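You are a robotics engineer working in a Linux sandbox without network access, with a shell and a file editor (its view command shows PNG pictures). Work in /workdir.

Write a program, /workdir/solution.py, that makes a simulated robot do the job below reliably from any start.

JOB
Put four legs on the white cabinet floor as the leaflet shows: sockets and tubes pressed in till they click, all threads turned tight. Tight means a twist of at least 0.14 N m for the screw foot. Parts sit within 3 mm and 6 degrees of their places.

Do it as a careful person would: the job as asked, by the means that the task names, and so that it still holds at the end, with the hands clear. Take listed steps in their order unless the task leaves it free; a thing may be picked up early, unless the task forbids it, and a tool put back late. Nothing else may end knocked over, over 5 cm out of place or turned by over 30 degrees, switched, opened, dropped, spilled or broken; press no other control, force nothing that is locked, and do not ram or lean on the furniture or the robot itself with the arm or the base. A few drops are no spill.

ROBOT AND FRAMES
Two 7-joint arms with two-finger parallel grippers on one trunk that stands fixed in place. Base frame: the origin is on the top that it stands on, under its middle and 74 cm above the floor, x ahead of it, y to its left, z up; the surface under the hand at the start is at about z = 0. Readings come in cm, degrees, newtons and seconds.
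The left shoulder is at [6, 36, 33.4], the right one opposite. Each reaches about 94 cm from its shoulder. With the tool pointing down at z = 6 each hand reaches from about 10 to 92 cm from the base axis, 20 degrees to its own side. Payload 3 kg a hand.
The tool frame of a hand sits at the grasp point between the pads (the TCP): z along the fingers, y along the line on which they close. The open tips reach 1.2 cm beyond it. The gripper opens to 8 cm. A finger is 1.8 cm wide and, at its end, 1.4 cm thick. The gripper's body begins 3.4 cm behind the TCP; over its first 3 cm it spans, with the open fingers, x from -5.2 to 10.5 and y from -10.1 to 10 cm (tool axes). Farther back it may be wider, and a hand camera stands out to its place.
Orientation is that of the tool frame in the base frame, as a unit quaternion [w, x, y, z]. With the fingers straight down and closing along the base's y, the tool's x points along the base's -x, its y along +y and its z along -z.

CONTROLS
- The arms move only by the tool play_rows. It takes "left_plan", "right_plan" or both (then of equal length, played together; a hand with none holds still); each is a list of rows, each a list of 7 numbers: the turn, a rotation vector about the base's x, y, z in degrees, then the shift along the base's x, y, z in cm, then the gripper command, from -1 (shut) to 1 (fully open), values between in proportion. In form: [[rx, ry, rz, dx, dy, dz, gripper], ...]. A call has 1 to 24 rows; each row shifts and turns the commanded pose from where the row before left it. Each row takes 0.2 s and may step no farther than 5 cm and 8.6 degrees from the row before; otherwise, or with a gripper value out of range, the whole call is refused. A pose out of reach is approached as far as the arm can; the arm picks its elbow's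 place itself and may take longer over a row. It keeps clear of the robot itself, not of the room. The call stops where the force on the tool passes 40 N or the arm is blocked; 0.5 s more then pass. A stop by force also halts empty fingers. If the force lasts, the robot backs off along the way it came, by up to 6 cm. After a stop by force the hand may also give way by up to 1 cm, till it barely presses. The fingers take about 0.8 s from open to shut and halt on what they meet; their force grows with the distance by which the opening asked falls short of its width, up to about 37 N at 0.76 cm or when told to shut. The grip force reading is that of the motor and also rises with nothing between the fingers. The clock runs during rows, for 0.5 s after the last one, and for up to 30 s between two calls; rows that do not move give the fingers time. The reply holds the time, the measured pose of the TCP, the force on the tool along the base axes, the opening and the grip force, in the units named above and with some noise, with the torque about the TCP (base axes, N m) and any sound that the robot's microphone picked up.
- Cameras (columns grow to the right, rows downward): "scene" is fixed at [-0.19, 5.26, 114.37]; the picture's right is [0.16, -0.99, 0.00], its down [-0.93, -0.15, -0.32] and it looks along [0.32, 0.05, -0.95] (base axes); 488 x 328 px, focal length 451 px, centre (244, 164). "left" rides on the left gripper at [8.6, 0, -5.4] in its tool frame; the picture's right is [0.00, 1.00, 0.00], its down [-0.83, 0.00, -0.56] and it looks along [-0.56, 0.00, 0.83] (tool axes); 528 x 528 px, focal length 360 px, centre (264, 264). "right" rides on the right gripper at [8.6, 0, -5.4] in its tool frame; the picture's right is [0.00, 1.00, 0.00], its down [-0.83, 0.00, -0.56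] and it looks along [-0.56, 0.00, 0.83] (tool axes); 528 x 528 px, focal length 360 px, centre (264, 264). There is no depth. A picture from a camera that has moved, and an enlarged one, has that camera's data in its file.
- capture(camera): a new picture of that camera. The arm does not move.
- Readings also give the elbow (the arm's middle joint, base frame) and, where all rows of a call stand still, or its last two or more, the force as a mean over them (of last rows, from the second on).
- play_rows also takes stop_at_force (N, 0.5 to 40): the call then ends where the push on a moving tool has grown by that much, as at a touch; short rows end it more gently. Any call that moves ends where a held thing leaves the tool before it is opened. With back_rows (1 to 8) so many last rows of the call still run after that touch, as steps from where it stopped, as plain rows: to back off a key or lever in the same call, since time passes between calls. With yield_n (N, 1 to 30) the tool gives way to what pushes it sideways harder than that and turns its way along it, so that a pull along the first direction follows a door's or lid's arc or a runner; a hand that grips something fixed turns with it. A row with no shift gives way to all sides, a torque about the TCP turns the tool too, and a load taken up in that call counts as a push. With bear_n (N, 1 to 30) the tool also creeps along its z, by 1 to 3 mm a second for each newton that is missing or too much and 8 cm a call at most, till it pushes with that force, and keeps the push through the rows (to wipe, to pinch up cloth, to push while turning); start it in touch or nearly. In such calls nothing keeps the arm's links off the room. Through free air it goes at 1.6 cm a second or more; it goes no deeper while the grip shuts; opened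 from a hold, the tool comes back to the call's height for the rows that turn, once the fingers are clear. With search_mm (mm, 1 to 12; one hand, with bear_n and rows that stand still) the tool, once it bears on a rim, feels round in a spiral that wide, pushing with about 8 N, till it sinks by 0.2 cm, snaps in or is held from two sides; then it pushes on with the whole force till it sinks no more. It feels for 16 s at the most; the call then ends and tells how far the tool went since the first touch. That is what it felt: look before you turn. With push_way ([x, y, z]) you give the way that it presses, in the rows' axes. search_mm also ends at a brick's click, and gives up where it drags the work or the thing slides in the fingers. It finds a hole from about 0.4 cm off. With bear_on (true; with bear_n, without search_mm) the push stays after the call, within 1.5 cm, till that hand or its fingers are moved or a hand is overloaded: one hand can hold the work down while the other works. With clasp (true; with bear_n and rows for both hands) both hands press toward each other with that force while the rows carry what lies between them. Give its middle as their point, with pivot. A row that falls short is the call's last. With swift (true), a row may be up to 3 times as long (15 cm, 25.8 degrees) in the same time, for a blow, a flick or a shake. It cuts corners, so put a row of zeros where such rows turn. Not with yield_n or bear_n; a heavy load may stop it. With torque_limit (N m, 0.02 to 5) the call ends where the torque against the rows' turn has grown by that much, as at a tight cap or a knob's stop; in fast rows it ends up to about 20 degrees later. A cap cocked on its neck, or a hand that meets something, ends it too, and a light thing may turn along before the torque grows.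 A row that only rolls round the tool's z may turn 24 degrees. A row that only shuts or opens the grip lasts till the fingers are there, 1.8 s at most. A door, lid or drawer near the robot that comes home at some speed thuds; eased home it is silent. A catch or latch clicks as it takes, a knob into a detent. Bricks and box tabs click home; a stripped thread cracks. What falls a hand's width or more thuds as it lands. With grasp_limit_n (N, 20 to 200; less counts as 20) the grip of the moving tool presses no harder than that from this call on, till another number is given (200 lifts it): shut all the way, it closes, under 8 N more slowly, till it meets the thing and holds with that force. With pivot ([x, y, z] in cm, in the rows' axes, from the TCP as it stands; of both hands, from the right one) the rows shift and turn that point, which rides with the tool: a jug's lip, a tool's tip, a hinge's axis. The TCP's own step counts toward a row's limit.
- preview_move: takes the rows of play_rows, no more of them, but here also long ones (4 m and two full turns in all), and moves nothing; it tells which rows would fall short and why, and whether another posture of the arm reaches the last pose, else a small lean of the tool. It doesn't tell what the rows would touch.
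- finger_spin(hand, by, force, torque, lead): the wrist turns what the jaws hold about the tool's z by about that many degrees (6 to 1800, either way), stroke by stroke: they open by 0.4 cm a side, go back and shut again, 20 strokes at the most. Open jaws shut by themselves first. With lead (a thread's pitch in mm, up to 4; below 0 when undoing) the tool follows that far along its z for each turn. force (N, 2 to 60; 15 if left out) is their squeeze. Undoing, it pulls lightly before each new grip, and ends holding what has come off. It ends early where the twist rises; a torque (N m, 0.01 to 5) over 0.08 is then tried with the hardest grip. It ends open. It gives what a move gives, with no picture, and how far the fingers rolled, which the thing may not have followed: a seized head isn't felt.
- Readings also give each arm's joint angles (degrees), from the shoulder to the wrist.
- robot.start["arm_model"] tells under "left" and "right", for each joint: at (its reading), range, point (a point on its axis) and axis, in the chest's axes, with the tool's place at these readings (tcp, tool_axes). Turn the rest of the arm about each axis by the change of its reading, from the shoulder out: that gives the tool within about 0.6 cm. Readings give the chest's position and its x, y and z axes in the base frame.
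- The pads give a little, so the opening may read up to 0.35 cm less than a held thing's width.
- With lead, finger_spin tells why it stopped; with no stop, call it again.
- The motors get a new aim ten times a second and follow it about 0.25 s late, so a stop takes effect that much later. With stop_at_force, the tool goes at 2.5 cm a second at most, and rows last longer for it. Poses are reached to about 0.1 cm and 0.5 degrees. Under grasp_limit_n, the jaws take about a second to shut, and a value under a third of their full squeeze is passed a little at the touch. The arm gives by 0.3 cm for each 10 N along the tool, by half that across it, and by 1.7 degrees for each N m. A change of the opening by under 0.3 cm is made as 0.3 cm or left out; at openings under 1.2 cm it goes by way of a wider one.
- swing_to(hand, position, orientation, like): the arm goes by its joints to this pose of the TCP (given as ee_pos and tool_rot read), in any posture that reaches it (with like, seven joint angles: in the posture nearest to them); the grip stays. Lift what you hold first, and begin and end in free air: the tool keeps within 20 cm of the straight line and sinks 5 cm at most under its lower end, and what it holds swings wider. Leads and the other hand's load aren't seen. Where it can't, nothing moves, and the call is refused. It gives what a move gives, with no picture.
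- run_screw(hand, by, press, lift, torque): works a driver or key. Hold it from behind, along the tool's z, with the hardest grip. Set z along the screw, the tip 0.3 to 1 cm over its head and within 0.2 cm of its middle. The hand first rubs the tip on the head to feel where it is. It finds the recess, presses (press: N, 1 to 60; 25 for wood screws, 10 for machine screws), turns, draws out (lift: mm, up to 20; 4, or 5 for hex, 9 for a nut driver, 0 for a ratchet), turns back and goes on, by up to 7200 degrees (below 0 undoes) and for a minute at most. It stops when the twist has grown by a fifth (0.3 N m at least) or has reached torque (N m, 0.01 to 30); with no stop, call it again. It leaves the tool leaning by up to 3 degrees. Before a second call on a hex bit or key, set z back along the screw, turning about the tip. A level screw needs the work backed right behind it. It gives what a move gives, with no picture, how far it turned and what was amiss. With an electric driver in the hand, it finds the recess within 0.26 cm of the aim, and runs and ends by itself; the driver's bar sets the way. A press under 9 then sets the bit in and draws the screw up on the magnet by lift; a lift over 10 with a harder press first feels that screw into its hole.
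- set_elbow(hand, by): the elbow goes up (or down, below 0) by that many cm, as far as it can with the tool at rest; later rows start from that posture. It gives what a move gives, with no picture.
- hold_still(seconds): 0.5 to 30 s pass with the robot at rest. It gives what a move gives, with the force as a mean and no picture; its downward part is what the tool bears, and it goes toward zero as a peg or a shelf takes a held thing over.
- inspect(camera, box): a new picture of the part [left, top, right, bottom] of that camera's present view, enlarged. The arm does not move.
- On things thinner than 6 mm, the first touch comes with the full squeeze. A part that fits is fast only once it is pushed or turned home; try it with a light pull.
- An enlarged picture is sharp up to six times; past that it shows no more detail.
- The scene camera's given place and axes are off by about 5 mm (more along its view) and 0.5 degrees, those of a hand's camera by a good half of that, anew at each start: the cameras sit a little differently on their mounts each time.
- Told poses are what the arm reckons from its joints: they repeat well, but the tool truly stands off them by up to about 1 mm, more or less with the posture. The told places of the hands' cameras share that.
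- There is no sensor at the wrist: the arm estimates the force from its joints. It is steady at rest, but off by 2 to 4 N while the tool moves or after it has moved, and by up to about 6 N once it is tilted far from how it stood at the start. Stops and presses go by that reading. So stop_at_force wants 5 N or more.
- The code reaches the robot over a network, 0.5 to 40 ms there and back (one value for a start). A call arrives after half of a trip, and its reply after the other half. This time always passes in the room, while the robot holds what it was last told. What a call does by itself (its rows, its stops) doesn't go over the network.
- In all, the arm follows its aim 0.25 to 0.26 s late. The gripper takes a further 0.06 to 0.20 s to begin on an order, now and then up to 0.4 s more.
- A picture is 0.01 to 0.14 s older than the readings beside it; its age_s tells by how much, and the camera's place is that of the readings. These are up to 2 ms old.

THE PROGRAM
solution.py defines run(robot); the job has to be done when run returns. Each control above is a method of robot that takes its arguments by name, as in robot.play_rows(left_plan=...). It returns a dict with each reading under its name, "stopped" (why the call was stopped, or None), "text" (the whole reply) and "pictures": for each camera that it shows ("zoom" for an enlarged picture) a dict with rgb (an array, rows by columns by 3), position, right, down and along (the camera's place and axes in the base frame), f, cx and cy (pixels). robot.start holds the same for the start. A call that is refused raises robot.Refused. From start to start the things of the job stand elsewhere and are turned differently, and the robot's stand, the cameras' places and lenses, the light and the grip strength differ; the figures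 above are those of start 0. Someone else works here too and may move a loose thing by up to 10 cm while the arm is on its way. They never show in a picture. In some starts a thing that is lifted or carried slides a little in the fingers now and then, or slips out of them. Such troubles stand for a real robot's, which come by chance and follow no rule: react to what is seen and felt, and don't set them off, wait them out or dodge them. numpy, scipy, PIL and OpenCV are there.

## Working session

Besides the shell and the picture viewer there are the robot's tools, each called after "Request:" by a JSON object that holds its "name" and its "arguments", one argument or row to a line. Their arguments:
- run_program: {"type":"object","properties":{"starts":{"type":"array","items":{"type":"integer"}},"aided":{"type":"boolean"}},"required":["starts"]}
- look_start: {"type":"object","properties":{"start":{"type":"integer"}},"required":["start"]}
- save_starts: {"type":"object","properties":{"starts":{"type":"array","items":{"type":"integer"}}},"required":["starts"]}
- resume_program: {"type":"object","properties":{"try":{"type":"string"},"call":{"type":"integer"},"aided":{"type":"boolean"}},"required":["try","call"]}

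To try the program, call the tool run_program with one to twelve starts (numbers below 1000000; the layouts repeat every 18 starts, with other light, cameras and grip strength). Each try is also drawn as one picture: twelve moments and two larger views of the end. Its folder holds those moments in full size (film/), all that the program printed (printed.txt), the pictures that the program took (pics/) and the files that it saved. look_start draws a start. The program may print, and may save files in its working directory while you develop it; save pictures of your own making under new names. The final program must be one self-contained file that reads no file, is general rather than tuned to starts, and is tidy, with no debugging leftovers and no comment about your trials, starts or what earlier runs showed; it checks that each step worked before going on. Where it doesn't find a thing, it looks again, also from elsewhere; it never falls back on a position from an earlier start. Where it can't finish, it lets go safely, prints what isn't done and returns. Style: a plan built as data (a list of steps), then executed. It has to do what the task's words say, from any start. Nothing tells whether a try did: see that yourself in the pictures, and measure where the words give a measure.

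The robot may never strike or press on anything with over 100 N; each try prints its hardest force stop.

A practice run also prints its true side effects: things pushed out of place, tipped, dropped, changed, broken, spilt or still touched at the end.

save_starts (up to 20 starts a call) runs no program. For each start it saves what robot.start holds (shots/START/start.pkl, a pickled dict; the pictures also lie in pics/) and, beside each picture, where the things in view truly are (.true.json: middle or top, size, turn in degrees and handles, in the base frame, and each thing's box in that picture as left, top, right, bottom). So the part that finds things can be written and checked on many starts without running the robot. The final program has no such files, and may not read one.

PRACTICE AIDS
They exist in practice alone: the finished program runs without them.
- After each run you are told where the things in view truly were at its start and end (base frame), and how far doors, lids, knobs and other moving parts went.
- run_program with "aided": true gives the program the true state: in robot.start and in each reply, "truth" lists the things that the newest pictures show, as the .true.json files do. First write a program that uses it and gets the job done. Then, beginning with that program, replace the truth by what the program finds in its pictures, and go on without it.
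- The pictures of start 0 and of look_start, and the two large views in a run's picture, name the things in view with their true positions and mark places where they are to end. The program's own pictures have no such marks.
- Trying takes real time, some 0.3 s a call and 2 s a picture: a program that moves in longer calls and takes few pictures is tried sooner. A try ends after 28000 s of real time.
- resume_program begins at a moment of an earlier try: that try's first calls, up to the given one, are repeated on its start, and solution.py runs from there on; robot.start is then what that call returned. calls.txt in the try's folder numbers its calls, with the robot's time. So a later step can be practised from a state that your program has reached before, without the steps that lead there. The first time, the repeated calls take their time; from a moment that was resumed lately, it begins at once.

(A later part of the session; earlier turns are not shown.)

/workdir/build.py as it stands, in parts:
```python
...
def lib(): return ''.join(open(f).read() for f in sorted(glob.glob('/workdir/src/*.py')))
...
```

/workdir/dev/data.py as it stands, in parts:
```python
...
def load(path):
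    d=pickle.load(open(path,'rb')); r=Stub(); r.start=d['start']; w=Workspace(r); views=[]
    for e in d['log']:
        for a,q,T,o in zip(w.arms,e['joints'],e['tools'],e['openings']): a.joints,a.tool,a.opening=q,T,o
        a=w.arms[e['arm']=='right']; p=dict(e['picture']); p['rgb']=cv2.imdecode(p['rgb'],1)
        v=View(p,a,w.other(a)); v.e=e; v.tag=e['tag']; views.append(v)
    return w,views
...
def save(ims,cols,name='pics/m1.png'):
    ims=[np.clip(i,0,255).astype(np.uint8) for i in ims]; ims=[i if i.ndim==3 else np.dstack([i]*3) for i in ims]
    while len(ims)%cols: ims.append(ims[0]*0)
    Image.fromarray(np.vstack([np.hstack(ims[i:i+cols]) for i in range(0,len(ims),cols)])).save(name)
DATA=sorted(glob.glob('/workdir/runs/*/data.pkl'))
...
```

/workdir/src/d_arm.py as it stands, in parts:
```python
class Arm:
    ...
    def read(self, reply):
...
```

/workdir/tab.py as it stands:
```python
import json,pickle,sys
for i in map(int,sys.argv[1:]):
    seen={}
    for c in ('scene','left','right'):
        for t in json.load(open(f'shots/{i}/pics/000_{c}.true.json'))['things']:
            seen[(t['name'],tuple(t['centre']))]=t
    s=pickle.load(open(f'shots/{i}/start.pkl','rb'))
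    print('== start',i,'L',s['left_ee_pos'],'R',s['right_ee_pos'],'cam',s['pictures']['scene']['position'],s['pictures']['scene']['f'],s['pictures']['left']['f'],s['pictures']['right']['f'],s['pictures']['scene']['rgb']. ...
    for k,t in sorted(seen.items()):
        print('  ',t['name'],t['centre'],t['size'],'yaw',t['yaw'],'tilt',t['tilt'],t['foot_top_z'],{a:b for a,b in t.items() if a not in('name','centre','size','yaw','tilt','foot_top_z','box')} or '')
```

```bash
cd /workdir && cat src/c_body.py src/d_arm.py
```

```text
# --------------------------------------------------------------------------------------------
# The robot's body
# --------------------------------------------------------------------------------------------

TABLE = box((-200, 200), (-200, 200), (-50, 0))
CAMERA_POST = [cylinder(4.8, (0, 10)), box((-16, 2), (-3, 3), (0, 60)),
               box((-16, 12), (-8, 8), (60, 130))]
CAMERA_MOUNT = pose((8.6, 0, -5.4), np.array([Y, unit(np.array([-0.827, 0, -0.562])),
                                              unit(np.array([-0.562, 0, 0.827]))]).T)
PALM = np.concatenate([
    box((-2.1, 2.1), (-10.1, 10.1), (-11, -3.4)).skin(2.3),
    box((-5.2, -2.9), (-1.7, 1.7), (-8.3, -4.5)).skin(2.0),
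    box((-1.5, 1.5), (-1.2, 1.2), (-2.4, 0)).moved(CAMERA_MOUNT).skin(1.6),
    np.linspace((3, 0, -9), (8, 0, -7), 4)])
FINGERTIP = np.array([(x * (0.9 if z < 1.1 else 0.55), y, z) for x in (-1, -0.5, 0, 0.5, 1)
                      for y in (0, 0.7, 1.4) for z in (1.2, 0.85, 0.15, -0.6)])
FINGER_SHANK = np.array([(x, y, z) for x in (-1.1, 0, 1.1) for y, z in (
    (1.8, -1.4), (2.4, -2.4), (2.4, -3.3), (1.1, -1.5), (0.9, -2.4))])
HAND_OUTLINE = np.concatenate([PALM[::3], np.linspace((0, -5.4, 1), (0, 5.4, 1), 5)])
HAND_BALLS = np.array([(0, y, -7, 4.2) for y in np.linspace(-7.5, 7.5, 5)]
                      + [(0, y, -1, 2.6) for y in np.linspace(-4.5, 4.5, 4)]
                      + [(-3.5, 0, -6.4, 3), (5, 0, -8, 2.5), (9.2, 0, -6.6, 2.5)])
PAD_MIDDLE = 0.3            # how far the pads' middle lies beyond the TCP
EMPTY_OPENING = 1.4         # no part is as thin as this


def finger_solids(opening):
    return [solid for side in (-1, 1) for solid in (
        box((-0.95, 0.95), side * (opening / 2 + np.array([0, 1.5])), (-0.7, 1.25)),
        box((-1.15, 1.15), side * (opening / 2 + np.array([0.6, 2.0])), (-1.6, -0.6)),
        box((-1.2, 1.2), side * (opening / 2 + np.array([0.9, 2.6])), (-3.5, -1.6)))]


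def finger_points(opening):
    """Points on both fingers in the tool frame, for one opening or for many."""
    finger = np.concatenate([FINGERTIP, FINGER_SHANK]) + np.multiply.outer(opening, Y / 2)[..., None, :]
    return np.concatenate([finger, finger * [1, -1, 1]], axis=-2)


def base_solids(shoulder):
    """The fixed foot of an arm."""
    solids = [cylinder(7.5, (0, 6)), cylinder(6.6, (6, 14)), box((-15.5, 1), (-9.6, 9.6), (0, 1.5)),
              box((-15.5, 0), (-8.4, 8.4), (0, 5)), box((-15.5, 0), (-7.2, 7.2), (0, 11))]
    return [solid.moved(pose(shoulder * [1, 1, 0])) for solid in solids]


class Chain:
    """Kinematics and bulk of one arm."""

    COLUMN, UPPER_ARM, FOREARM, WRIST = slice(0, 8), slice(8, 17), slice(17, 26), slice(26, None)

    def __init__(self, model, chest):
        self.low, self.high = np.array(model['range']).T
        self.axes, self.points = unit(np.array(model['axis'])), np.array(model['point']) + chest
        rotation = Rotation.from_matrix(np.array(model['tool_axes']).T).as_matrix()
        self.tool = pose(np.array(model['tcp']) + chest, rotation)
        self.tool, self.points, axes = self.forward(-np.array(model['at']))
        self.axes = np.round(axes)
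        self.shoulder = self.points[1]
        self.side = np.sign(self.shoulder[1])

    def forward(self, joints):
        """The tool's pose, and a point on each joint's axis with that axis."""
        rotation, shift, points, axes = np.eye(3), np.zeros(joints.shape[:-1] + (3,)), [], []
        for index, (point, axis) in enumerate(zip(self.points, self.axes)):
            points.append(rotation @ point + shift)
            rotation = rotation @ turn(axis, joints[..., index])
            axes.append(rotation @ axis)
            shift = points[-1] - rotation @ point
        return pose(shift, rotation) @ self.tool, np.stack(points, -2), np.stack(axes, -2)

    def margin(self, joints):
        return np.minimum(joints - self.low, self.high - joints)

    def postures(self, tools, step=8.0, least_margin=5.0):
        """Joint angles that reach each tool pose, and the index of the pose that each reaches.

        With the last joint given, the wrist's place fixes the elbow's angle, and the forearm
        has to stand at a right angle to the sixth axis: that leaves four closed-form answers.
        """
        spins = np.arange(self.low[6] + least_margin + 1, self.high[6] - least_margin, step)
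        which, last = (grid.ravel() for grid in np.meshgrid(np.arange(len(tools)), spins))
        hand = tools[which] @ np.linalg.inv(self.tool)
        link6 = hand[:, :3, :3] @ turn(self.axes[6], -last)
        flange = place_points(hand, self.points[6:])[:, 0]
        span = flange + link6 @ (self.points[5] - self.points[6]) - self.shoulder
        upper, lower = self.points[3] - self.shoulder, self.points[5] - self.points[3]
        cosine = ((np.sum(span ** 2, 1) - upper @ upper - lower @ lower)
                  / (2 * np.linalg.norm(upper) * np.linalg.norm(lower)))
        elbow = np.degrees(np.arccos(np.clip(cosine, -1, 1))) + angle_between(upper, lower)
        bend = turn(self.axes[3], elbow)
        rest_span, rest_forearm = upper + bend @ lower, bend @ UP
        sixth = link6 @ self.axes[5]
        frame = frame_from(span, sixth)
        along = np.sum(unit(rest_span) * rest_forearm, 1)
        across = -along * np.sum(sixth * frame[..., 0], 1) / np.sum(sixth * frame[..., 1], 1)
        aside = 1 - along ** 2 - across ** 2
        found = []
        for sign, lean in itertools.product((1, -1), repeat=2):
            local = np.stack([along, across, sign * np.sqrt(np.maximum(aside, 0))], 1)
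            forearm = np.einsum('nij,nj->ni', frame, local)
            arm = frame_from(span, forearm) @ np.swapaxes(frame_from(rest_span, rest_forearm), 1, 2)
            wrist = np.swapaxes(arm @ bend, 1, 2) @ link6
            joints = np.degrees(np.stack([
                np.arctan2(lean * arm[:, 1, 2], lean * arm[:, 0, 2]),
                lean * np.arccos(np.clip(arm[:, 2, 2], -1, 1)),
                np.arctan2(lean * arm[:, 2, 1], -lean * arm[:, 2, 0]), np.zeros(len(arm)),
                np.arctan2(-wrist[:, 0, 1], wrist[:, 1, 1]),
                np.arctan2(-wrist[:, 2, 0], wrist[:, 2, 2]), np.zeros(len(arm))], 1)) * self.axes.sum(1)
            joints[:, 3], joints[:, 6] = elbow, last
            good = (np.abs(cosine) < 1) & (aside > 0) & (self.margin(joints).min(1) > least_margin)
            found.append((joints[good], which[good]))
        return [np.concatenate(column) for column in zip(*found)]

    def jacobian(self, joints):
        tool, points, axes = self.forward(joints)
        levers = np.cross(axes, tool[..., None, :3, 3] - points) / 40
        return tool, np.swapaxes(np.concatenate([levers, axes], -1), -1, -2)

    def follow(self, joints, goals, steps=6):
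        """The postures that straight rows lead through, and how far they end from the goals."""
        start = self.forward(joints)[0]
        shift, rotation = difference(start, goals)
        path = []
        for share in np.minimum(np.arange(1, steps + 2) / steps, 1):
            turned = Rotation.from_rotvec(share * rotation, degrees=True).as_matrix()
            tool, jacobian = self.jacobian(joints)
            to_go = difference(tool, pose(start[:, :3, 3] + share * shift, turned @ start[:, :3, :3]))
            error = np.concatenate([to_go[0] / 40, np.radians(to_go[1])], 1)[..., None]
            flipped = np.swapaxes(jacobian, 1, 2)
            change = flipped @ np.linalg.solve(jacobian @ flipped + 1e-4 * np.eye(6), error)
            joints = joints + np.degrees(change[..., 0])
            path.append(joints)
        return np.stack(path, 1), np.linalg.norm(difference(self.forward(joints)[0], goals)[0], axis=1)

    def balls(self, joints):
        """The tool's pose, and centres and radii of balls that cover the links."""
        tool, points, axes = self.forward(joints)
        shoulder, upper_end, elbow, wrist = (points[..., i, :] for i in (1, 2, 3, 5))
        forearm = axes[..., 4, :] * self.axes[4, 2]
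        plate = -self.side * axes[..., 5, :] * self.axes[5, 1]
        tcp, sideways, ahead = (tool[..., :3, i] for i in (3, 1, 2))
        links = [
            (shoulder - 18 * UP, shoulder - 5 * UP, 5.8, 4),
            (shoulder - 7 * axes[..., 1, :], shoulder + 7 * axes[..., 1, :], 6.2, 4),
            (0.8 * shoulder + 0.2 * upper_end, 0.25 * shoulder + 0.75 * upper_end, 6.3, 5),
            (elbow - 5.5 * axes[..., 3, :], elbow + 5.5 * axes[..., 3, :], 6.2, 4),
            (wrist - 33 * forearm, wrist - 22 * forearm, 6.2, 3),
            (wrist - 19 * forearm + 3 * plate, wrist - 4 * forearm + 8 * plate, 5.0, 6),
            (wrist - plate, wrist + 7.5 * plate, 5.6, 3),
            (tcp - 24.5 * ahead, tcp - 13 * ahead, 4.9, 4),
            (tcp - 12.5 * ahead - 7.5 * sideways, tcp - 12.5 * ahead + 7.5 * sideways, 2.4, 6)]
        centres = np.concatenate([np.linspace(a, b, count, axis=-2) for a, b, _, count in links], -2)
        return tool, centres, np.repeat([link[2] for link in links], [link[3] for link in links])



class Arm:
    """One arm with its hand and camera: its latest readings and its plain moves."""

    def __init__(self, robot, name):
        self.robot, self.name = robot, name
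        self.chain = Chain(robot.start['arm_model'][name], np.array(robot.start['chest position']))
        self.base = base_solids(self.chain.shoulder)
        self.camera_error = np.eye(4)
        self.grip = 1.0
        self.load = None        # the part in the fingers
        self.hold = None        # its pose in the tool frame
        self.sounds = []
        self.read(robot.start)

    def read(self, reply):
        w, x, y, z = reply[self.name + '_tool_rot']
        self.tool = pose(reply[self.name + '_ee_pos'], Rotation.from_quat([x, y, z, w]).as_matrix())
        self.joints = np.array(reply[self.name + '_joint angles'])
        self.force = np.array(reply[self.name + '_ft_force'])
        self.opening = reply[self.name + '_opening']
        self.sounds += [line for line in reply.get('text', '').splitlines() if line.startswith('heard')]
        if self.load:
            self.load.pose = self.tool @ self.hold
        return reply

    def call(self, control, **arguments):
        try:
            return self.read(getattr(self.robot, control)(**arguments))
        except self.robot.Refused as refusal:
            raise Setback(f'the {self.name} arm refused to move: {refusal}') from None

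    def play(self, steps, **options):
        """Play rows of a turn and a shift each; tell why they stopped, if they did."""
        rows = [[*map(float, step), float(self.grip)] for step in steps]
        for first in range(0, len(rows), 24):
            options[self.name + '_plan'] = rows[first:first + 24]
            stopped = self.call('play_rows', **options)['stopped']
            if stopped:
                return stopped
        return None

    def move(self, goal, pace=2.0, **options):
        """Go straight to a pose, by so many cm a row."""
        shift, rotation = difference(self.tool, goal)
        count = int(max(np.linalg.norm(shift) / pace, np.linalg.norm(rotation) / 6)) + 1
        return self.play([np.concatenate([rotation, shift]) / count] * count, **options)

    def is_at(self, goal, within=0.4):
        shift, rotation = difference(self.tool, goal)
        return np.linalg.norm(shift) < within and np.linalg.norm(rotation) < 8 * within

    def settle_at(self, goal, within=0.04):
        """Work off what friction in the joints has left of a move."""
        for _ in range(3):
            if self.is_at(goal, within) or self.move(goal):
                break

    def open_to(self, width):
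        self.grip = np.clip(width / 4 - 1, -1, 1)
        self.play(np.zeros((1, 6)))

    def swing(self, joints):
        goal = self.chain.forward(joints)[0]
        x, y, z, w = Rotation.from_matrix(goal[:3, :3]).as_quat().tolist()
        stopped = self.call('swing_to', hand=self.name, position=goal[:3, 3].tolist(),
                            orientation=[w, x, y, z], like=joints.tolist())['stopped']
        if not self.is_at(goal, 1.5):
            raise Setback(f'the {self.name} arm was stopped on its way: {stopped}')

    def hand_points(self):
        """Points on the hand and on its load, in the tool frame."""
        load = [place_points(self.hold, self.load.kind.points)] if self.load else []
        return np.concatenate([PALM, finger_points(self.opening), *load])

    def bulk(self):
        """Centres and radii of balls that cover the links and the hand as they stand."""
        tool, centres, radii = self.chain.balls(self.joints)
        return (np.concatenate([centres, place_points(tool, HAND_BALLS[:, :3])]),
                np.concatenate([radii, HAND_BALLS[:, 3]]))


# --------------------------------------------------------------------------------------------
# Moving without touching anything
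# --------------------------------------------------------------------------------------------

BOUNDS = [box((-200, 200), (-200, -88), (0, 200)), box((100, 200), (-200, 200), (0, 200)),
          box((-200, -38), (-200, 200), (0, 200))]
LINK_MARGIN = 1.0
TRAVEL_MARGIN = 2.0
PARKED = np.array([0.0, -32, 0, 105, 0, 75, 0])


class Workspace:
    """All that stands on the table, and the ways through it."""

    def __init__(self, robot):
        self.arms = [Arm(robot, name) for name in ('left', 'right')]
        self.floor = None       # the floor's pose, once it has been found
        self.furniture = []     # floor, board, holders, leaflet and the screen on the left
        self.parts = []
        self.random = np.random.default_rng(0)

    def other(self, arm):
        return self.arms[arm is self.arms[0]]

    def things(self, but=None):
        loads = [but] + [arm.load for arm in self.arms]
        return self.furniture + [solid for part in self.parts if part not in loads
                                 for solid in part.solids()]

    def obstacles(self, but=None):
        bases = [solid for arm in self.arms for solid in arm.base]
        return [TABLE, *BOUNDS, *CAMERA_POST, *bases, *self.things(but)]

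    def body_room(self, arm, joints):
        """Room between the links and all else, and between the hand and the robot."""
        tool, centres, radii = arm.chain.balls(joints)
        hand = place_points(tool, HAND_OUTLINE)
        moving, sizes = centres[..., Chain.UPPER_ARM.start:, :], radii[Chain.UPPER_ARM.start:]
        wrist, trunk = Chain.WRIST, slice(0, Chain.UPPER_ARM.stop)
        other_arm = self.other(arm).bulk()
        gaps = [clearance(self.obstacles(), moving, reach=10) - sizes,
                ball_gaps(moving, *other_arm) - sizes - 2,
                ball_gaps(hand, *other_arm) - 2,
                ball_gaps(hand, centres[..., :Chain.FOREARM.stop, :], radii[:Chain.FOREARM.stop]),
                ball_gaps(centres[..., wrist, :], centres[..., trunk, :], radii[trunk]) - radii[wrist]]
        return np.min([gap.min(-1) for gap in gaps], axis=0)

    def travel_room(self, arm, joints):
        """How far each posture is from being too tight to swing through."""
        hand = place_points(arm.chain.forward(joints)[0], arm.hand_points())
        return np.minimum(clearance(self.obstacles(), hand).min(-1) - TRAVEL_MARGIN,
                          self.body_room(arm, joints) - LINK_MARGIN)

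    @staticmethod
    def strain(arm, joints):
        """A cost for postures near a joint's end, stretched out or with a low elbow."""
        tight = np.maximum(0, 1 - arm.chain.margin(joints) / 25)
        elbow_height = arm.chain.forward(joints)[1][..., 3, 2]
        return (3 * np.sum(tight ** 2, -1) + np.maximum(0, 55 - joints[..., 3]) / 12
                + np.maximum(0, 50 - elbow_height) / 25)

    def best_posture(self, arm, tools, costs=0.0, onward=()):
        """The cheapest way to reach one of the tool poses and to go straight on from there.

        Each entry of `onward` holds, for each tool pose, a pose to go to from it. The answer
        is the cost, the index of the pose, and the postures at it and at each onward pose.
        """
        if not len(tools):
            return None
        joints, which = arm.chain.postures(tools, step=8.0 if len(tools) < 30 else 16.0)
        away = np.abs(joints - arm.joints)
        total = (np.broadcast_to(costs, len(tools))[which] + self.strain(arm, joints)
                 + (away.max(1) + away.mean(1)) / 250)
        order = np.argsort(total)[:640]
        for batch in np.split(order, [40, 160]):
            if len(batch):
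                batch = batch[self.body_room(arm, joints[batch]) > LINK_MARGIN][:40]
            if not len(batch):
                continue
            stops, cost, room = [joints[batch]], total[batch], self.body_room(arm, joints[batch])
            for goals in onward:
                path, miss = arm.chain.follow(stops[0], goals[which[batch]])
                fine = (miss < 0.1) & (arm.chain.margin(path).min((1, 2)) > 4)
                room = np.minimum(room, np.where(fine, self.body_room(arm, path[:, 1::2]).min(1), -1))
                cost = cost + (self.strain(arm, path).max(1) / 2
                               + np.abs(path[:, -1] - stops[0]).max(1) / 60)
                stops.append(path[:, -1])
            cost = np.where(room > LINK_MARGIN, cost + np.maximum(0, 3 - room) / 2, np.inf)
            best = np.argmin(cost)
            if np.isfinite(cost[best]):
                return cost[best], which[batch[best]], [stop[best] for stop in stops]
        return None

    def free_stretch(self, arm, start, end, least):
        """The postures from a start toward an end, as far as they are free."""
        line = np.linspace(start, end, int(np.abs(end - start).max() / 2) + 3)
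        return line[:np.argmin(np.append(self.travel_room(arm, line) >= least, False))]

    def shortest_way(self, arm, nodes, least):
        """The shortest free path from the first posture to the second by way of the others."""
        places = arm.chain.forward(nodes)[0][:, :3, 3]
        lengths, free = cdist(nodes, nodes) + 2 * cdist(places, places) + 25, set()
        while True:
            distance, before = dijkstra(lengths, indices=0, return_predecessors=True)
            if np.isinf(distance[1]):
                return None
            path = [1]
            while path[0]:
                path.insert(0, before[path[0]])
            for a, b in set(zip(path, path[1:])) - free:
                if not np.array_equal(self.free_stretch(arm, nodes[a], nodes[b], least)[-1:], nodes[[b]]):
                    lengths[a, b] = lengths[b, a] = 0
                    break
                free.add((a, b))
            else:
                return nodes[path[1:]]

    def explore(self, arm, ends, least):
        """Grow a tree of free moves from each end; give the postures by which they join."""
        trees = [[[end]] for end in ends]
        for attempt in range(1200):
            trees.reverse()
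            target = ends[attempt // 2 % 2] + self.random.normal(size=7) * (25 + attempt / 10)
            target = np.clip(target, arm.chain.low + 5, arm.chain.high - 5)
            branches = []
            for tree in trees:
                nearest = tree[np.argmin(cdist([target], [branch[-1] for branch in tree]))]
                stretch = self.free_stretch(arm, nearest[-1], target, least)
                if len(stretch) < 3:
                    break
                if branches and np.array_equal(stretch[-1], target):
                    return np.array(branches[0][1:] + nearest[1:])
                target = stretch[min(len(stretch) - 2, 20)]
                tree.append(nearest + [target])
                branches.append(tree[-1])
        raise Setback(f'no free way was found for the {arm.name} arm')

    def route(self, arm, goal):
        """Postures that lead to the goal: straight, over the top, or wherever there is a way."""
        chain, ends = arm.chain, np.array([arm.joints, goal])
        least = min(0, self.travel_room(arm, ends).min() - 0.2)
        tools = chain.forward(ends)[0]
        raised = [chain.follow(ends, shifted(tools, height * UP))[0][:, -1] for height in (6, 14, 26)]
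        nodes = np.clip(np.concatenate(raised), chain.low + 5, chain.high - 5)
        nodes = np.concatenate([ends, nodes[self.travel_room(arm, nodes) > 0]])
        way = self.shortest_way(arm, nodes, least)
        while way is None:
            nodes = np.concatenate([nodes, self.explore(arm, ends, min(0, least + 0.2))])
            way = self.shortest_way(arm, nodes, least)
        return way

    def travel(self, arm, goal):
        """Swing to a posture, in hops that bulge too little for the arm to seek its own way."""
        for posture in self.route(arm, goal):
            while True:
                line = np.linspace(arm.joints, posture, 25)
                places = arm.chain.forward(line)[0][:, :3, 3]
                reach = next((end for end in range(24, 1, -1) if is_direct(places[:end + 1])), 1)
                arm.swing(line[reach])
                if arm.load and arm.opening < EMPTY_OPENING:
                    raise Setback(f'the {arm.load.kind.name} slipped out of the fingers')
                if reach == 24:
                    break

    def aim_camera(self, arm, eyes, target, costs=0.0, rolls=np.arange(0.0, 360, 30)):
        """Bring the hand's camera to one of some places, looking at the target."""
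        upright = frame_from(target - eyes, X + 0.1 * Y)[:, None, :, [1, 2, 0]]
        tools = pose(eyes[:, None], upright @ turn(UP, rolls)) @ np.linalg.inv(CAMERA_MOUNT)
        costs = np.repeat(np.broadcast_to(costs, len(eyes)), len(rolls))
        tools = tools.reshape(-1, 4, 4)
        free = clearance(self.obstacles(), place_points(tools, arm.hand_points())).min(1) > 3
        found = self.best_posture(arm, tools[free], costs[free])
        if not found:
            raise Setback(f'the {arm.name} camera cannot be brought to look at {np.round(target)}')
        self.travel(arm, found[2][0])

    def park(self, arm):
        """Hold the hand high up at the arm's own side."""
        if np.abs(arm.joints - PARKED).max() > 10:
            self.travel(arm, PARKED)


def screen_at(y):
    return box((-200, 200), (y, 200), (0, 200))


def is_direct(places):
    chord = np.linspace(places[0], places[-1], len(places))
    return (np.linalg.norm(places - chord, axis=1).max() < 12
            and places[:, 2].min() > min(places[0, 2], places[-1, 2]) - 3)
```

```bash
cd /workdir && cat src/e_sight.py dev/collect.py dev/data.py dev/fake.py build.py
```

```text
# --------------------------------------------------------------------------------------------
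# Pictures
# --------------------------------------------------------------------------------------------

class View:
    """A picture from a hand's camera, with what of the robot stood before it."""

    def __init__(self, picture, arm, other):
        axes = np.array([picture[name] for name in ('right', 'down', 'along')], float).T
        self.arm, self.tool = arm, arm.tool
        self.told = pose(picture['position'], Rotation.from_matrix(axes).as_matrix())
        self.focal, self.centre = picture['f'], np.array([picture['cx'], picture['cy']]) - 0.5
        self.rgb = np.asarray(picture['rgb'], np.float32)
        self.fingers = [solid.moved(arm.tool) for solid in finger_solids(arm.opening)]
        own = [values[:Chain.FOREARM.stop] for values in arm.bulk()]
        self.links = [np.concatenate(pair) for pair in zip(own, other.bulk())]
        self.bases = arm.base + other.base

    @property
    def pose(self):
        return self.told @ self.arm.camera_error

    @property
    def eye(self):
        return self.pose[:3, 3]

    def project(self, points):
        camera = self.pose
        local = (points - camera[:3, 3]) @ camera[:3, :3]
        return self.centre + self.focal * local[..., :2] / np.maximum(local[..., 2:], 0.5)

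    def onto_level(self, pixels, height):
        """Where the rays through some pixels meet a level plane."""
        local = np.concatenate([(pixels - self.centre) / self.focal, np.ones_like(pixels[..., :1])], -1)
        rays = local @ self.pose[:3, :3].T
        return self.eye + rays * (height - self.eye[2]) / np.minimum(rays[..., 2:], -1e-3)

    def cover(self, solids):
        """The mask of the pixels that some solids take up."""
        mask = np.zeros(self.rgb.shape[:2], np.uint8)
        for solid in solids:
            points = solid.rims()
            if ((points - self.eye) @ self.pose[:3, 2]).max() > 1:
                corners = cv2.convexHull(np.round(self.project(points) * 8).astype(np.int32))
                cv2.fillConvexPoly(mask, corners, 1, shift=3)
        return mask > 0


def sample(image, pixels, outside=0.0):
    """The values of an image between its pixels."""
    flat = pixels.reshape(-1, 2).astype(np.float32)
    grid = np.resize(flat, (len(flat) // 1024 + 1, 1024, 2))
    values = cv2.remap(image, grid, None, cv2.INTER_LINEAR, borderValue=(outside,) * 4)
    return values.reshape(-1, *image.shape[2:])[:len(flat)].reshape(pixels.shape[:-1] + image.shape[2:])


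def level_grid(xs, ys, height, spacing):
    return np.stack(np.meshgrid(np.arange(*xs, spacing), np.arange(*ys, spacing), [height],
                                indexing='ij'), -1)[:, :, 0]


# --------------------------------------------------------------------------------------------
# Finding the floor, and how the cameras sit on the hands
# --------------------------------------------------------------------------------------------

def find_floor(view):
    """The floor's pose from the pattern of dark holes in a white face, or None."""
    grid = level_grid(view.eye[0] + np.array([-40, 40]), view.eye[1] + np.array([-40, 40]), FLOOR_HEIGHT, 0.2)
    flat = sample(view.rgb[..., 2].copy(), view.project(grid))
    around = cv2.morphologyEx(flat, cv2.MORPH_CLOSE, np.ones((9, 9)))
    dark = (flat < 0.6 * around) & (around > 0.5 * np.percentile(flat, 90))
    _, _, stats, middles = cv2.connectedComponentsWithStats(dark.astype(np.uint8))
    round_enough = (stats[:, 2:4].max(1) <= 7) & (stats[:, 4] >= 7)
    spots = grid[0, 0] + 0.2 * np.pad(middles[round_enough, ::-1], ((0, 0), (0, 1)))
    best, most = None, 5
    for first, second in zip(*np.nonzero(np.abs(cdist(spots, spots) - 23) < 0.7)):
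        rotation = frame_from(np.cross(spots[second] - spots[first], UP), spots[second] - spots[first])
        for hole in HOLES[HOLES[:, 1] < 0] if rotation[0, 0] > 0 else ():
            floor = pose(spots[first] - rotation @ hole, rotation)
            count = np.sum(cdist(place_points(floor, HOLES), spots).min(1) < 0.6)
            if count > most:
                best, most = floor, count
    return best


def find_holes(view, floor, reach):
    """Those holes that a view shows plainly near where they are expected, and their pixels."""
    patch = level_grid(*[(-0.7 - reach, 0.71 + reach)] * 2, 0, 0.05)
    holes, pixels = [], []
    for hole in HOLES:
        grid = place_points(floor, hole + patch)
        flat = sample(view.rgb[..., 2].copy(), view.project(grid))
        white = np.percentile(flat, 65) + 1
        darkness = np.clip((0.8 - flat / white) / 0.3, 0, 1)
        _, labels, stats, _ = cv2.connectedComponentsWithStats((darkness > 0).astype(np.uint8))
        for label, (left, top, width, height, area) in enumerate(stats):
            inside = 0 < left < len(flat) - width and 0 < top < len(flat) - height
            plain = 0.7 < area * 0.05 ** 2 / (np.pi * HOLE_RADIUS ** 2) < 1.9 and abs(width - height) < 4
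            if label and inside and plain and white > 60:
                weights = darkness * (labels == label)
                holes.append(hole)
                pixels.append(view.project(np.tensordot(weights, grid, 2) / weights.sum()))
                break
    return np.reshape(holes, (-1, 3)), np.reshape(pixels, (-1, 2))


def calibrate(views, floor):
    """Fit the floor's pose and the cameras' errors to the holes; give the pose and the misfit."""
    arms = list(dict.fromkeys(view.arm for view in views))
    doubt = np.tile([0.3] * 3 + [np.radians(0.35)] * 3, len(arms))

    def misfit(values):
        for arm, six in zip(arms, values[3:].reshape(-1, 6)):
            arm.camera_error = nudge(six)
        fitted = floor @ nudge(np.array([*values[:2], 0, 0, 0, values[2]]))
        return fitted, np.concatenate([(view.project(place_points(fitted, holes)) - pixels).ravel()
                                       for view, (holes, pixels) in zip(views, seen)])

    for reach in (0.9, 0.4):
        seen = [find_holes(view, floor, reach) for view in views]
        result = least_squares(lambda values: np.append(misfit(values)[1] / 0.6, values[3:] / doubt),
                               np.zeros(3 + len(doubt)), loss='soft_l1')
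        floor, errors = misfit(result.x)
    return floor, errors
import pickle, time
def truth_pose(t):
    return pose(t['centre'])
def run(robot):
    w=Workspace(robot); log=[]; truth={}
    def note(r):
        for t in r.get('truth',[]): truth[(t['name'],round(t['centre'][0]/3),round(t['centre'][1]/3))]=t
    note(robot.start)
    def snap(arm,tag,**k):
        arm.call('hold_still',seconds=0.5)
        r=robot.capture(camera=arm.name); note(r)
        p=dict(r['pictures'][arm.name]); p['rgb']=cv2.imencode('.png',np.asarray(p['rgb']))[1]
        log.append(dict(tag=tag,arm=arm.name,picture=p,truth=r.get('truth'),joints=[a.joints for a in w.arms],tools=[a.tool for a in w.arms],openings=[a.opening for a in w.arms],**k))
    L,R=w.arms
    c,r=L.bulk(); w.furniture=[box((15,60),(-80,80),(0,12)),box((48,80),(-38,44),(0,28)),screen_at(max(56,(c[:,1]+r).max()+2))]
    t0=time.time()
    for arm in w.arms:
        arm.move(shifted(arm.tool,UP*max(0,42-arm.tool[2,3])),4.5)
    w.park(R)
    w.aim_camera(L,np.array([[36,10,50.]]),np.array([36,10,0.])); snap(L,'first')
    fl=[t for t in truth.values() if 'floor' in t['name']][0]; lf=[t for t in truth.values() if 'leaflet' in t['name']][0]
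    w.floor=pose([fl['centre'][0],fl['centre'][1],3.3]); F=w.floor[:3,3]*[1,1,0]
    w.furniture[-1]=screen_at(F[1]+65.5)
    for arm in w.arms:
        s=arm.chain.side
        for x,y,z in ((20,14,50),(20,42,50),(4,32,42),(-12,42,50),(-12,14,50)):
            try:
                w.aim_camera(arm,F+np.array([[x,y*s,z]]),F+np.array([x,y*s,0.])); snap(arm,'survey')
            except Setback as e: print('survey',x,y,e)
        if arm is L: w.park(arm)
    w.furniture=[s.moved(w.floor) for s in [FLOOR,BOARD]+HOLDERS+BRACKETS]+[s.moved(pose([*lf['centre'][:2],0],turn(UP,lf['yaw']+90.))) for s in LEAFLET.solids]+w.furniture[-1:]
    parts=[t for t in truth.values() if t['name'].split()[-1] in('socket','tube','foot')]
    parts=[t for i,t in enumerate(parts) if all(np.linalg.norm(np.subtract(t['centre'],u['centre']))>2 for u in parts[:i])]
    w.furniture+=[cylinder(4.5,(0,t['foot_top_z'][1]),*t['centre'][:2]) for t in parts]
    print(len(parts),'parts',time.time()-t0)
    for arm in w.arms[::-1]:
        c=w.floor[:3,3]
        for off,rolls in (((-4,0,30),np.array([60.,90,120,240,270,300])),((-12,8*arm.chain.side,28),np.array([0.,30,330,150,180,210]))):
            try: w.aim_camera(arm,(c+off)[None],c,rolls=rolls); snap(arm,'floor')
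            except Setback as e: print('floor',e)
        for t in sorted(parts,key=lambda t:t['centre'][0]):
            c=np.array(t['centre'])
            if np.sign(c[1]-w.floor[1,3])!=arm.chain.side: continue
            az,el=(g.ravel() for g in np.meshgrid(np.arange(0.,360,30),[52.,70]))
            dirs=np.stack([np.cos(np.radians(az))*np.cos(np.radians(el)),np.sin(np.radians(az))*np.cos(np.radians(el)),np.sin(np.radians(el))],1)
            dirs=dirs[clearance([s for a in w.arms for s in a.base]+w.furniture[:21]+CAMERA_POST,c+dirs[:,None]*np.linspace(5,24,8)[:,None]).min(1)>2.5]
            for k in range(2):
                try: w.aim_camera(arm,c+24*dirs,c); snap(arm,'close',at=c)
                except Setback as e: print('close',c,e); break
                d=-np.array(log[-1]['picture']['along']); dirs=dirs[angle_between(dirs,d)>42]
        try: w.park(arm)
        except Setback as e: print('park',e); break
    print('done',time.time()-t0,len(log))
    st={k:v for k,v in robot.start.items() if k!='pictures'}
    pickle.dump(dict(start=st,log=log),open('data.pkl','wb'))
import pickle, glob, time, sys
from PIL import Image
class Stub:
    class Refused(Exception): pass
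def load(path):
    d=pickle.load(open(path,'rb')); r=Stub(); r.start=d['start']; w=Workspace(r); views=[]
    for e in d['log']:
        for a,q,T,o in zip(w.arms,e['joints'],e['tools'],e['openings']): a.joints,a.tool,a.opening=q,T,o
        a=w.arms[e['arm']=='right']; p=dict(e['picture']); p['rgb']=cv2.imdecode(p['rgb'],1)
        v=View(p,a,w.other(a)); v.e=e; v.tag=e['tag']; views.append(v)
    return w,views
def truths(views,name=None):
    out=[]
    for v in views:
        for t in v.e['truth'] or []:
            if (name in t['name'] if name else t['name'].split()[-1] in('socket','tube','foot')) and all(np.linalg.norm(np.subtract(t['centre'],u['centre']))>1.5 for u in out): out.append(t)
    return out
def save(ims,cols,name='pics/m1.png'):
    ims=[np.clip(i,0,255).astype(np.uint8) for i in ims]; ims=[i if i.ndim==3 else np.dstack([i]*3) for i in ims]
    while len(ims)%cols: ims.append(ims[0]*0)
    Image.fromarray(np.vstack([np.hstack(ims[i:i+cols]) for i in range(0,len(ims),cols)])).save(name)
DATA=sorted(glob.glob('/workdir/runs/*/data.pkl'))
np.set_printoptions(suppress=True,precision=2,linewidth=170)
# kinematic stand-in for the robot, to test planning offline
import pickle, json
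class Fake:
    class Refused(Exception): pass
    def __init__(s,n):
        s.start=pickle.load(open(f'/workdir/shots/{n}/start.pkl','rb')); s.state=dict(s.start); s.state['stopped']=None; s.state['text']=''
        s.ch={k:Chain(s.start['arm_model'][k],np.array(s.start['chest position'])) for k in('left','right')}; s.t=0; s.n=0
    def set(s,h,q):
        T=s.ch[h].forward(np.array(q))[0]; x,y,z,w=Rotation.from_matrix(T[:3,:3]).as_quat()
        s.state.update({h+'_ee_pos':T[:3,3],h+'_tool_rot':[w,x,y,z],h+'_joint angles':q}); return s.state
    def swing_to(s,hand,position,orientation,like):
        s.t+=1+np.abs(np.array(like)-s.state[hand+'_joint angles']).max()/43; s.n+=1
        return s.set(hand,like)
    def play_rows(s,left_plan=None,right_plan=None,**k):
        h='left' if left_plan else 'right'; rows=np.array(left_plan or right_plan); q=np.array(s.state[h+'_joint angles'])
        T=s.ch[h].forward(q)[0]; d=rows.sum(0); G=pose(T[:3,3]+d[3:6],Rotation.from_rotvec(d[:3],degrees=True).as_matrix()@T[:3,:3])
        s.state[h+'_opening']=4+4*rows[-1,6]; s.t+=.5+.2*len(rows)
        return s.set(h,s.ch[h].follow(q[None],G[None],10)[0][0,-1])
import sys,glob
def lib(): return ''.join(open(f).read() for f in sorted(glob.glob('/workdir/src/*.py')))
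if __name__=='__main__':
    open('/workdir/solution.py','w').write(lib()+''.join('\n\n'+open(f).read() for f in sys.argv[1:]))
```

```bash
cd /workdir && cat > t.py <<'EOF'
import build; exec(build.lib()); exec(open('dev/data.py').read())
print(DATA)
w,views=load(DATA[0])
for t in views[0].e['truth']: print(t)
print([v.tag for v in views])
save([cv2.resize(v.rgb,(396,396),interpolation=cv2.INTER_AREA) for v in views[:12]],4)
EOF
python t.py; ls runs/020_start2; python tab.py 0 1 2
```

```text
['/workdir/runs/020_start12/data.pkl', '/workdir/runs/020_start13/data.pkl', '/workdir/runs/020_start14/data.pkl', '/workdir/runs/020_start15/data.pkl', '/workdir/runs/020_start17/data.pkl', '/workdir/runs/020_start2/data.pkl', '/workdir/runs/020_start7/data.pkl', '/workdir/runs/020_start9/data.pkl']
{'name': 'leg socket', 'centre': [28.0, 36.5, 3.8], 'size': [5.2, 8.2, 4.2], 'yaw': -90.0, 'tilt': 0, 'foot_top_z': [1.8, 5.9]}
{'name': 'leg socket', 'centre': [28.0, 47.0, 3.8], 'size': [5.2, 8.2, 4.2], 'yaw': -90.0, 'tilt': 0, 'foot_top_z': [1.8, 5.9]}
{'name': 'leg socket', 'centre': [28.0, -12.5, 3.8], 'size': [5.2, 8.2, 4.2], 'yaw': -90.0, 'tilt': 0, 'foot_top_z': [1.8, 5.9]}
{'name': 'leg socket', 'centre': [14.4, -19.8, 2.4], 'size': [5.2, 8.2, 4.2], 'yaw': 152.0, 'tilt': 104, 'foot_top_z': [-0.6, 5.4]}
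{'name': 'leg tube', 'centre': [38.5, 40.6, 3.2], 'size': [3.4, 3.4, 8.2], 'yaw': -89.0, 'tilt': 90, 'foot_top_z': [0.7, 5.6]}
{'name': 'leg tube', 'centre': [38.0, 53.9, 3.2], 'size': [3.4, 3.4, 8.2], 'yaw': -95.0, 'tilt': 90, 'foot_top_z': [1.2, 5.2]}
{'name': 'leg tube', 'centre': [40.0, -8.5, 3.2], 'size': [3.4, 3.4, 8.2], 'yaw': -94.0, 'tilt': 90, 'foot_top_z': [1.1, 5.3]}
{'name': 'leg tube', 'centre': [40.9, -29.4, 3.2], 'size': [3.4, 3.4, 8.2], 'yaw': 75.0, 'tilt': 90, 'foot_top_z': [0.8, 5.7]}
{'name': 'screw foot', 'centre': [46.1, 39.6, 3.8], 'size': [5.2, 5.2, 4.6], 'yaw': 151.0, 'tilt': 0, 'foot_top_z': [1.5, 6.1]}
{'name': 'screw foot', 'centre': [46.6, 54.1, 3.8], 'size': [5.2, 5.2, 4.6], 'yaw': 179.0, 'tilt': 0, 'foot_top_z': [1.5, 6.1]}
{'name': 'screw foot', 'centre': [46.7, -17.9, 3.8], 'size': [5.2, 5.2, 4.6], 'yaw': 111.0, 'tilt': 0, 'foot_top_z': [1.5, 6.1]}
{'name': 'screw foot', 'centre': [47.5, -29.3, 3.8], 'size': [5.2, 5.2, 4.6], 'yaw': 120.0, 'tilt': 0, 'foot_top_z': [1.5, 6.1]}
{'name': 'cabinet floor', 'centre': [33.7, 12.0, 2.4], 'size': [33.0, 26.4, 1.8], 'yaw': -90.0, 'tilt': 0, 'foot_top_z': [1.5, 3.3]}
{'name': 'leg kit board', 'centre': [35.5, 12.0, 1.8], 'size': [86.0, 33.0, 3.5], 'yaw': -90.0, 'tilt': 0, 'foot_top_z': [0.0, 3.5]}
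{'name': 'leg leaflet', 'centre': [65.3, 13.8, 13.3], 'size': [42.0, 19.3, 26.5], 'yaw': -91.0, 'tilt': 0, 'foot_top_z': [0.0, 26.5]}
['first', 'survey', 'survey', 'survey', 'survey', 'survey', 'survey', 'survey', 'survey', 'survey', 'survey', 'floor', 'floor', 'close', 'close', 'close', 'close', 'close', 'close', 'close', 'close', 'close', 'close', 'close', 'close', 'floor', 'floor', 'close', 'close', 'close', 'close', 'close', 'close', 'close', 'close', 'close', 'close', 'close', 'close']
calls.txt
data.pkl
film
film.png
pics
printed.txt
solution.py
== start 0 L [50.29, 44.53, 29.87] R [59.87, -1.11, 33.48] cam [ -0.19   5.26 114.37] 450.6 360.3 360.3 (328, 488, 3) [0.02, -0.01, 33.4]
   cabinet floor [33.7, 12.0, 2.4] [33.0, 26.4, 1.8] yaw -90.0 tilt 0 [1.5, 3.3] 
   leg kit board [35.5, 12.0, 1.8] [86.0, 33.0, 3.5] yaw -90.0 tilt 0 [0.0, 3.5] 
   leg leaflet [65.4, 14.8, 13.3] [42.0, 19.3, 26.5] yaw -90.0 tilt 0 [0.0, 26.5] 
   leg socket [21.6, -31.5, 2.8] [5.2, 8.2, 4.2] yaw -142.0 tilt 24 [-1.0, 6.5] 
   leg socket [28.0, -12.5, 3.8] [5.2, 8.2, 4.2] yaw -90.0 tilt 0 [1.8, 5.9] 
   leg socket [28.0, 36.5, 3.8] [5.2, 8.2, 4.2] yaw -90.0 tilt 0 [1.8, 5.9] 
   leg socket [30.6, 54.7, 3.6] [5.2, 8.2, 4.2] yaw -80.0 tilt 0 [1.5, 5.7] 
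   leg tube [35.3, -8.2, 3.2] [3.4, 3.4, 8.2] yaw 72.0 tilt 90 [1.5, 4.9] 
   leg tube [38.0, -30.7, 3.2] [3.4, 3.4, 8.2] yaw 117.0 tilt 90 [1.5, 4.9] 
   leg tube [39.7, 41.2, 3.2] [3.4, 3.4, 8.2] yaw -91.0 tilt 90 [1.5, 4.9] 
   leg tube [49.4, 52.1, 3.2] [3.4, 3.4, 8.2] yaw -163.0 tilt 90 [1.5, 4.9] 
   screw foot [46.7, 36.5, 3.8] [5.2, 5.2, 4.6] yaw -90.0 tilt 0 [1.5, 6.1] 
   screw foot [47.2, -27.0, 3.8] [5.2, 5.2, 4.6] yaw 122.0 tilt 0 [1.5, 6.1] 
   screw foot [49.9, -8.6, 3.8] [5.2, 5.2, 4.6] yaw 95.0 tilt 0 [1.5, 6.1] 
   screw foot [50.4, 44.5, 3.8] [5.2, 5.2, 4.6] yaw -137.0 tilt 0 [1.5, 6.1] 
== start 1 L [49.21, 45.71, 26.83] R [64.94, -4.18, 26.74] cam [  6.51   6.83 114.8 ] 358.5 360.3 360.3 (328, 488, 3) [-0.0, -0.01, 33.41]
   cabinet floor [33.7, 12.0, 2.4] [33.0, 26.4, 1.8] yaw -90.0 tilt 0 [1.5, 3.3] 
   leg kit board [35.5, 12.0, 1.8] [86.0, 33.0, 3.5] yaw -90.0 tilt 0 [0.0, 3.5] 
   leg leaflet [65.3, 18.6, 13.3] [42.0, 19.3, 26.5] yaw -88.0 tilt 0 [0.0, 26.5] 
   leg socket [19.6, -22.7, 2.8] [5.2, 8.2, 4.2] yaw 114.0 tilt 15 [-0.4, 6.1] 
   leg socket [28.0, 36.5, 3.8] [5.2, 8.2, 4.2] yaw -90.0 tilt 0 [1.8, 5.9] 
   leg socket [28.0, 47.0, 3.8] [5.2, 8.2, 4.2] yaw -90.0 tilt 0 [1.8, 5.9] 
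   leg socket [31.2, -18.3, 3.5] [5.2, 8.2, 4.2] yaw -115.0 tilt 25 [0.6, 6.5] 
   leg tube [38.0, 36.5, 5.6] [3.4, 3.4, 8.2] yaw -90.0 tilt 0 [1.5, 9.7] 
   leg tube [39.3, -17.3, 3.2] [3.4, 3.4, 8.2] yaw 75.0 tilt 90 [1.1, 5.3] 
   leg tube [39.9, -27.0, 3.2] [3.4, 3.4, 8.2] yaw 86.0 tilt 90 [1.4, 5.0] 
   leg tube [46.8, 53.1, 3.2] [3.4, 3.4, 8.2] yaw 73.0 tilt 90 [1.0, 5.5] 
   screw foot [46.1, -9.3, 3.8] [5.2, 5.2, 4.6] yaw -10.0 tilt 0 [1.5, 6.1] 
   screw foot [49.9, 37.1, 3.8] [5.2, 5.2, 4.6] yaw 11.0 tilt 0 [1.5, 6.1] 
   screw foot [50.8, 45.8, 3.8] [5.2, 5.2, 4.6] yaw 81.0 tilt 0 [1.5, 6.1] 
   screw foot [61.5, -25.4, 2.3] [5.2, 5.2, 4.6] yaw -67.0 tilt 180 [0.0, 4.6] 
== start 2 L [51.06, 22.43, 31.98] R [69.47, -36.02, 24.09] cam [  3.63  -3.15 117.07] 361.9 360.3 360.3 (328, 488, 3) [0.01, -0.01, 33.41]
   cabinet floor [28.7, 2.0, 2.4] [33.0, 26.4, 1.8] yaw -90.0 tilt 0 [1.5, 3.3] 
   leg kit board [30.5, 2.0, 1.8] [86.0, 33.0, 3.5] yaw -90.0 tilt 0 [0.0, 3.5] 
   leg leaflet [60.7, 0.2, 13.3] [42.0, 19.3, 26.5] yaw -92.0 tilt 0 [0.0, 26.5] 
   leg socket [23.0, 26.5, 3.8] [5.2, 8.2, 4.2] yaw -90.0 tilt 0 [1.8, 5.9] 
   leg socket [24.9, -44.0, 2.0] [5.2, 8.2, 4.2] yaw -74.0 tilt 25 [-0.9, 5.0] 
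   leg socket [25.6, 44.5, 3.6] [5.2, 8.2, 4.2] yaw -88.0 tilt 0 [1.5, 5.7] 
   leg socket [26.3, -30.7, 3.8] [5.2, 8.2, 4.2] yaw 33.0 tilt 5 [1.4, 6.3] 
   leg tube [2.1, -22.6, 1.7] [3.4, 3.4, 8.2] yaw -162.0 tilt 90 [-0.7, 4.2] 
   leg tube [16.7, 49.4, 1.7] [3.4, 3.4, 8.2] yaw 49.0 tilt 90 [-0.8, 4.1] 
   leg tube [34.9, 30.7, 3.2] [3.4, 3.4, 8.2] yaw -144.0 tilt 90 [1.5, 4.9] 
   leg tube [37.8, -30.7, 3.2] [3.4, 3.4, 8.2] yaw 157.0 tilt 90 [1.5, 4.9] 
   screw foot [41.7, -22.5, 3.8] [5.2, 5.2, 4.6] yaw -90.0 tilt 0 [1.5, 6.1] 
   screw foot [41.7, 26.5, 3.8] [5.2, 5.2, 4.6] yaw -90.0 tilt 0 [1.5, 6.1] 
   screw foot [46.0, 34.0, 3.8] [5.2, 5.2, 4.6] yaw -25.0 tilt 0 [1.5, 6.1] 
   screw foot [49.4, -40.1, 1.9] [5.2, 5.2, 4.6] yaw 55.0 tilt 64 [-2.4, 6.1] 
```

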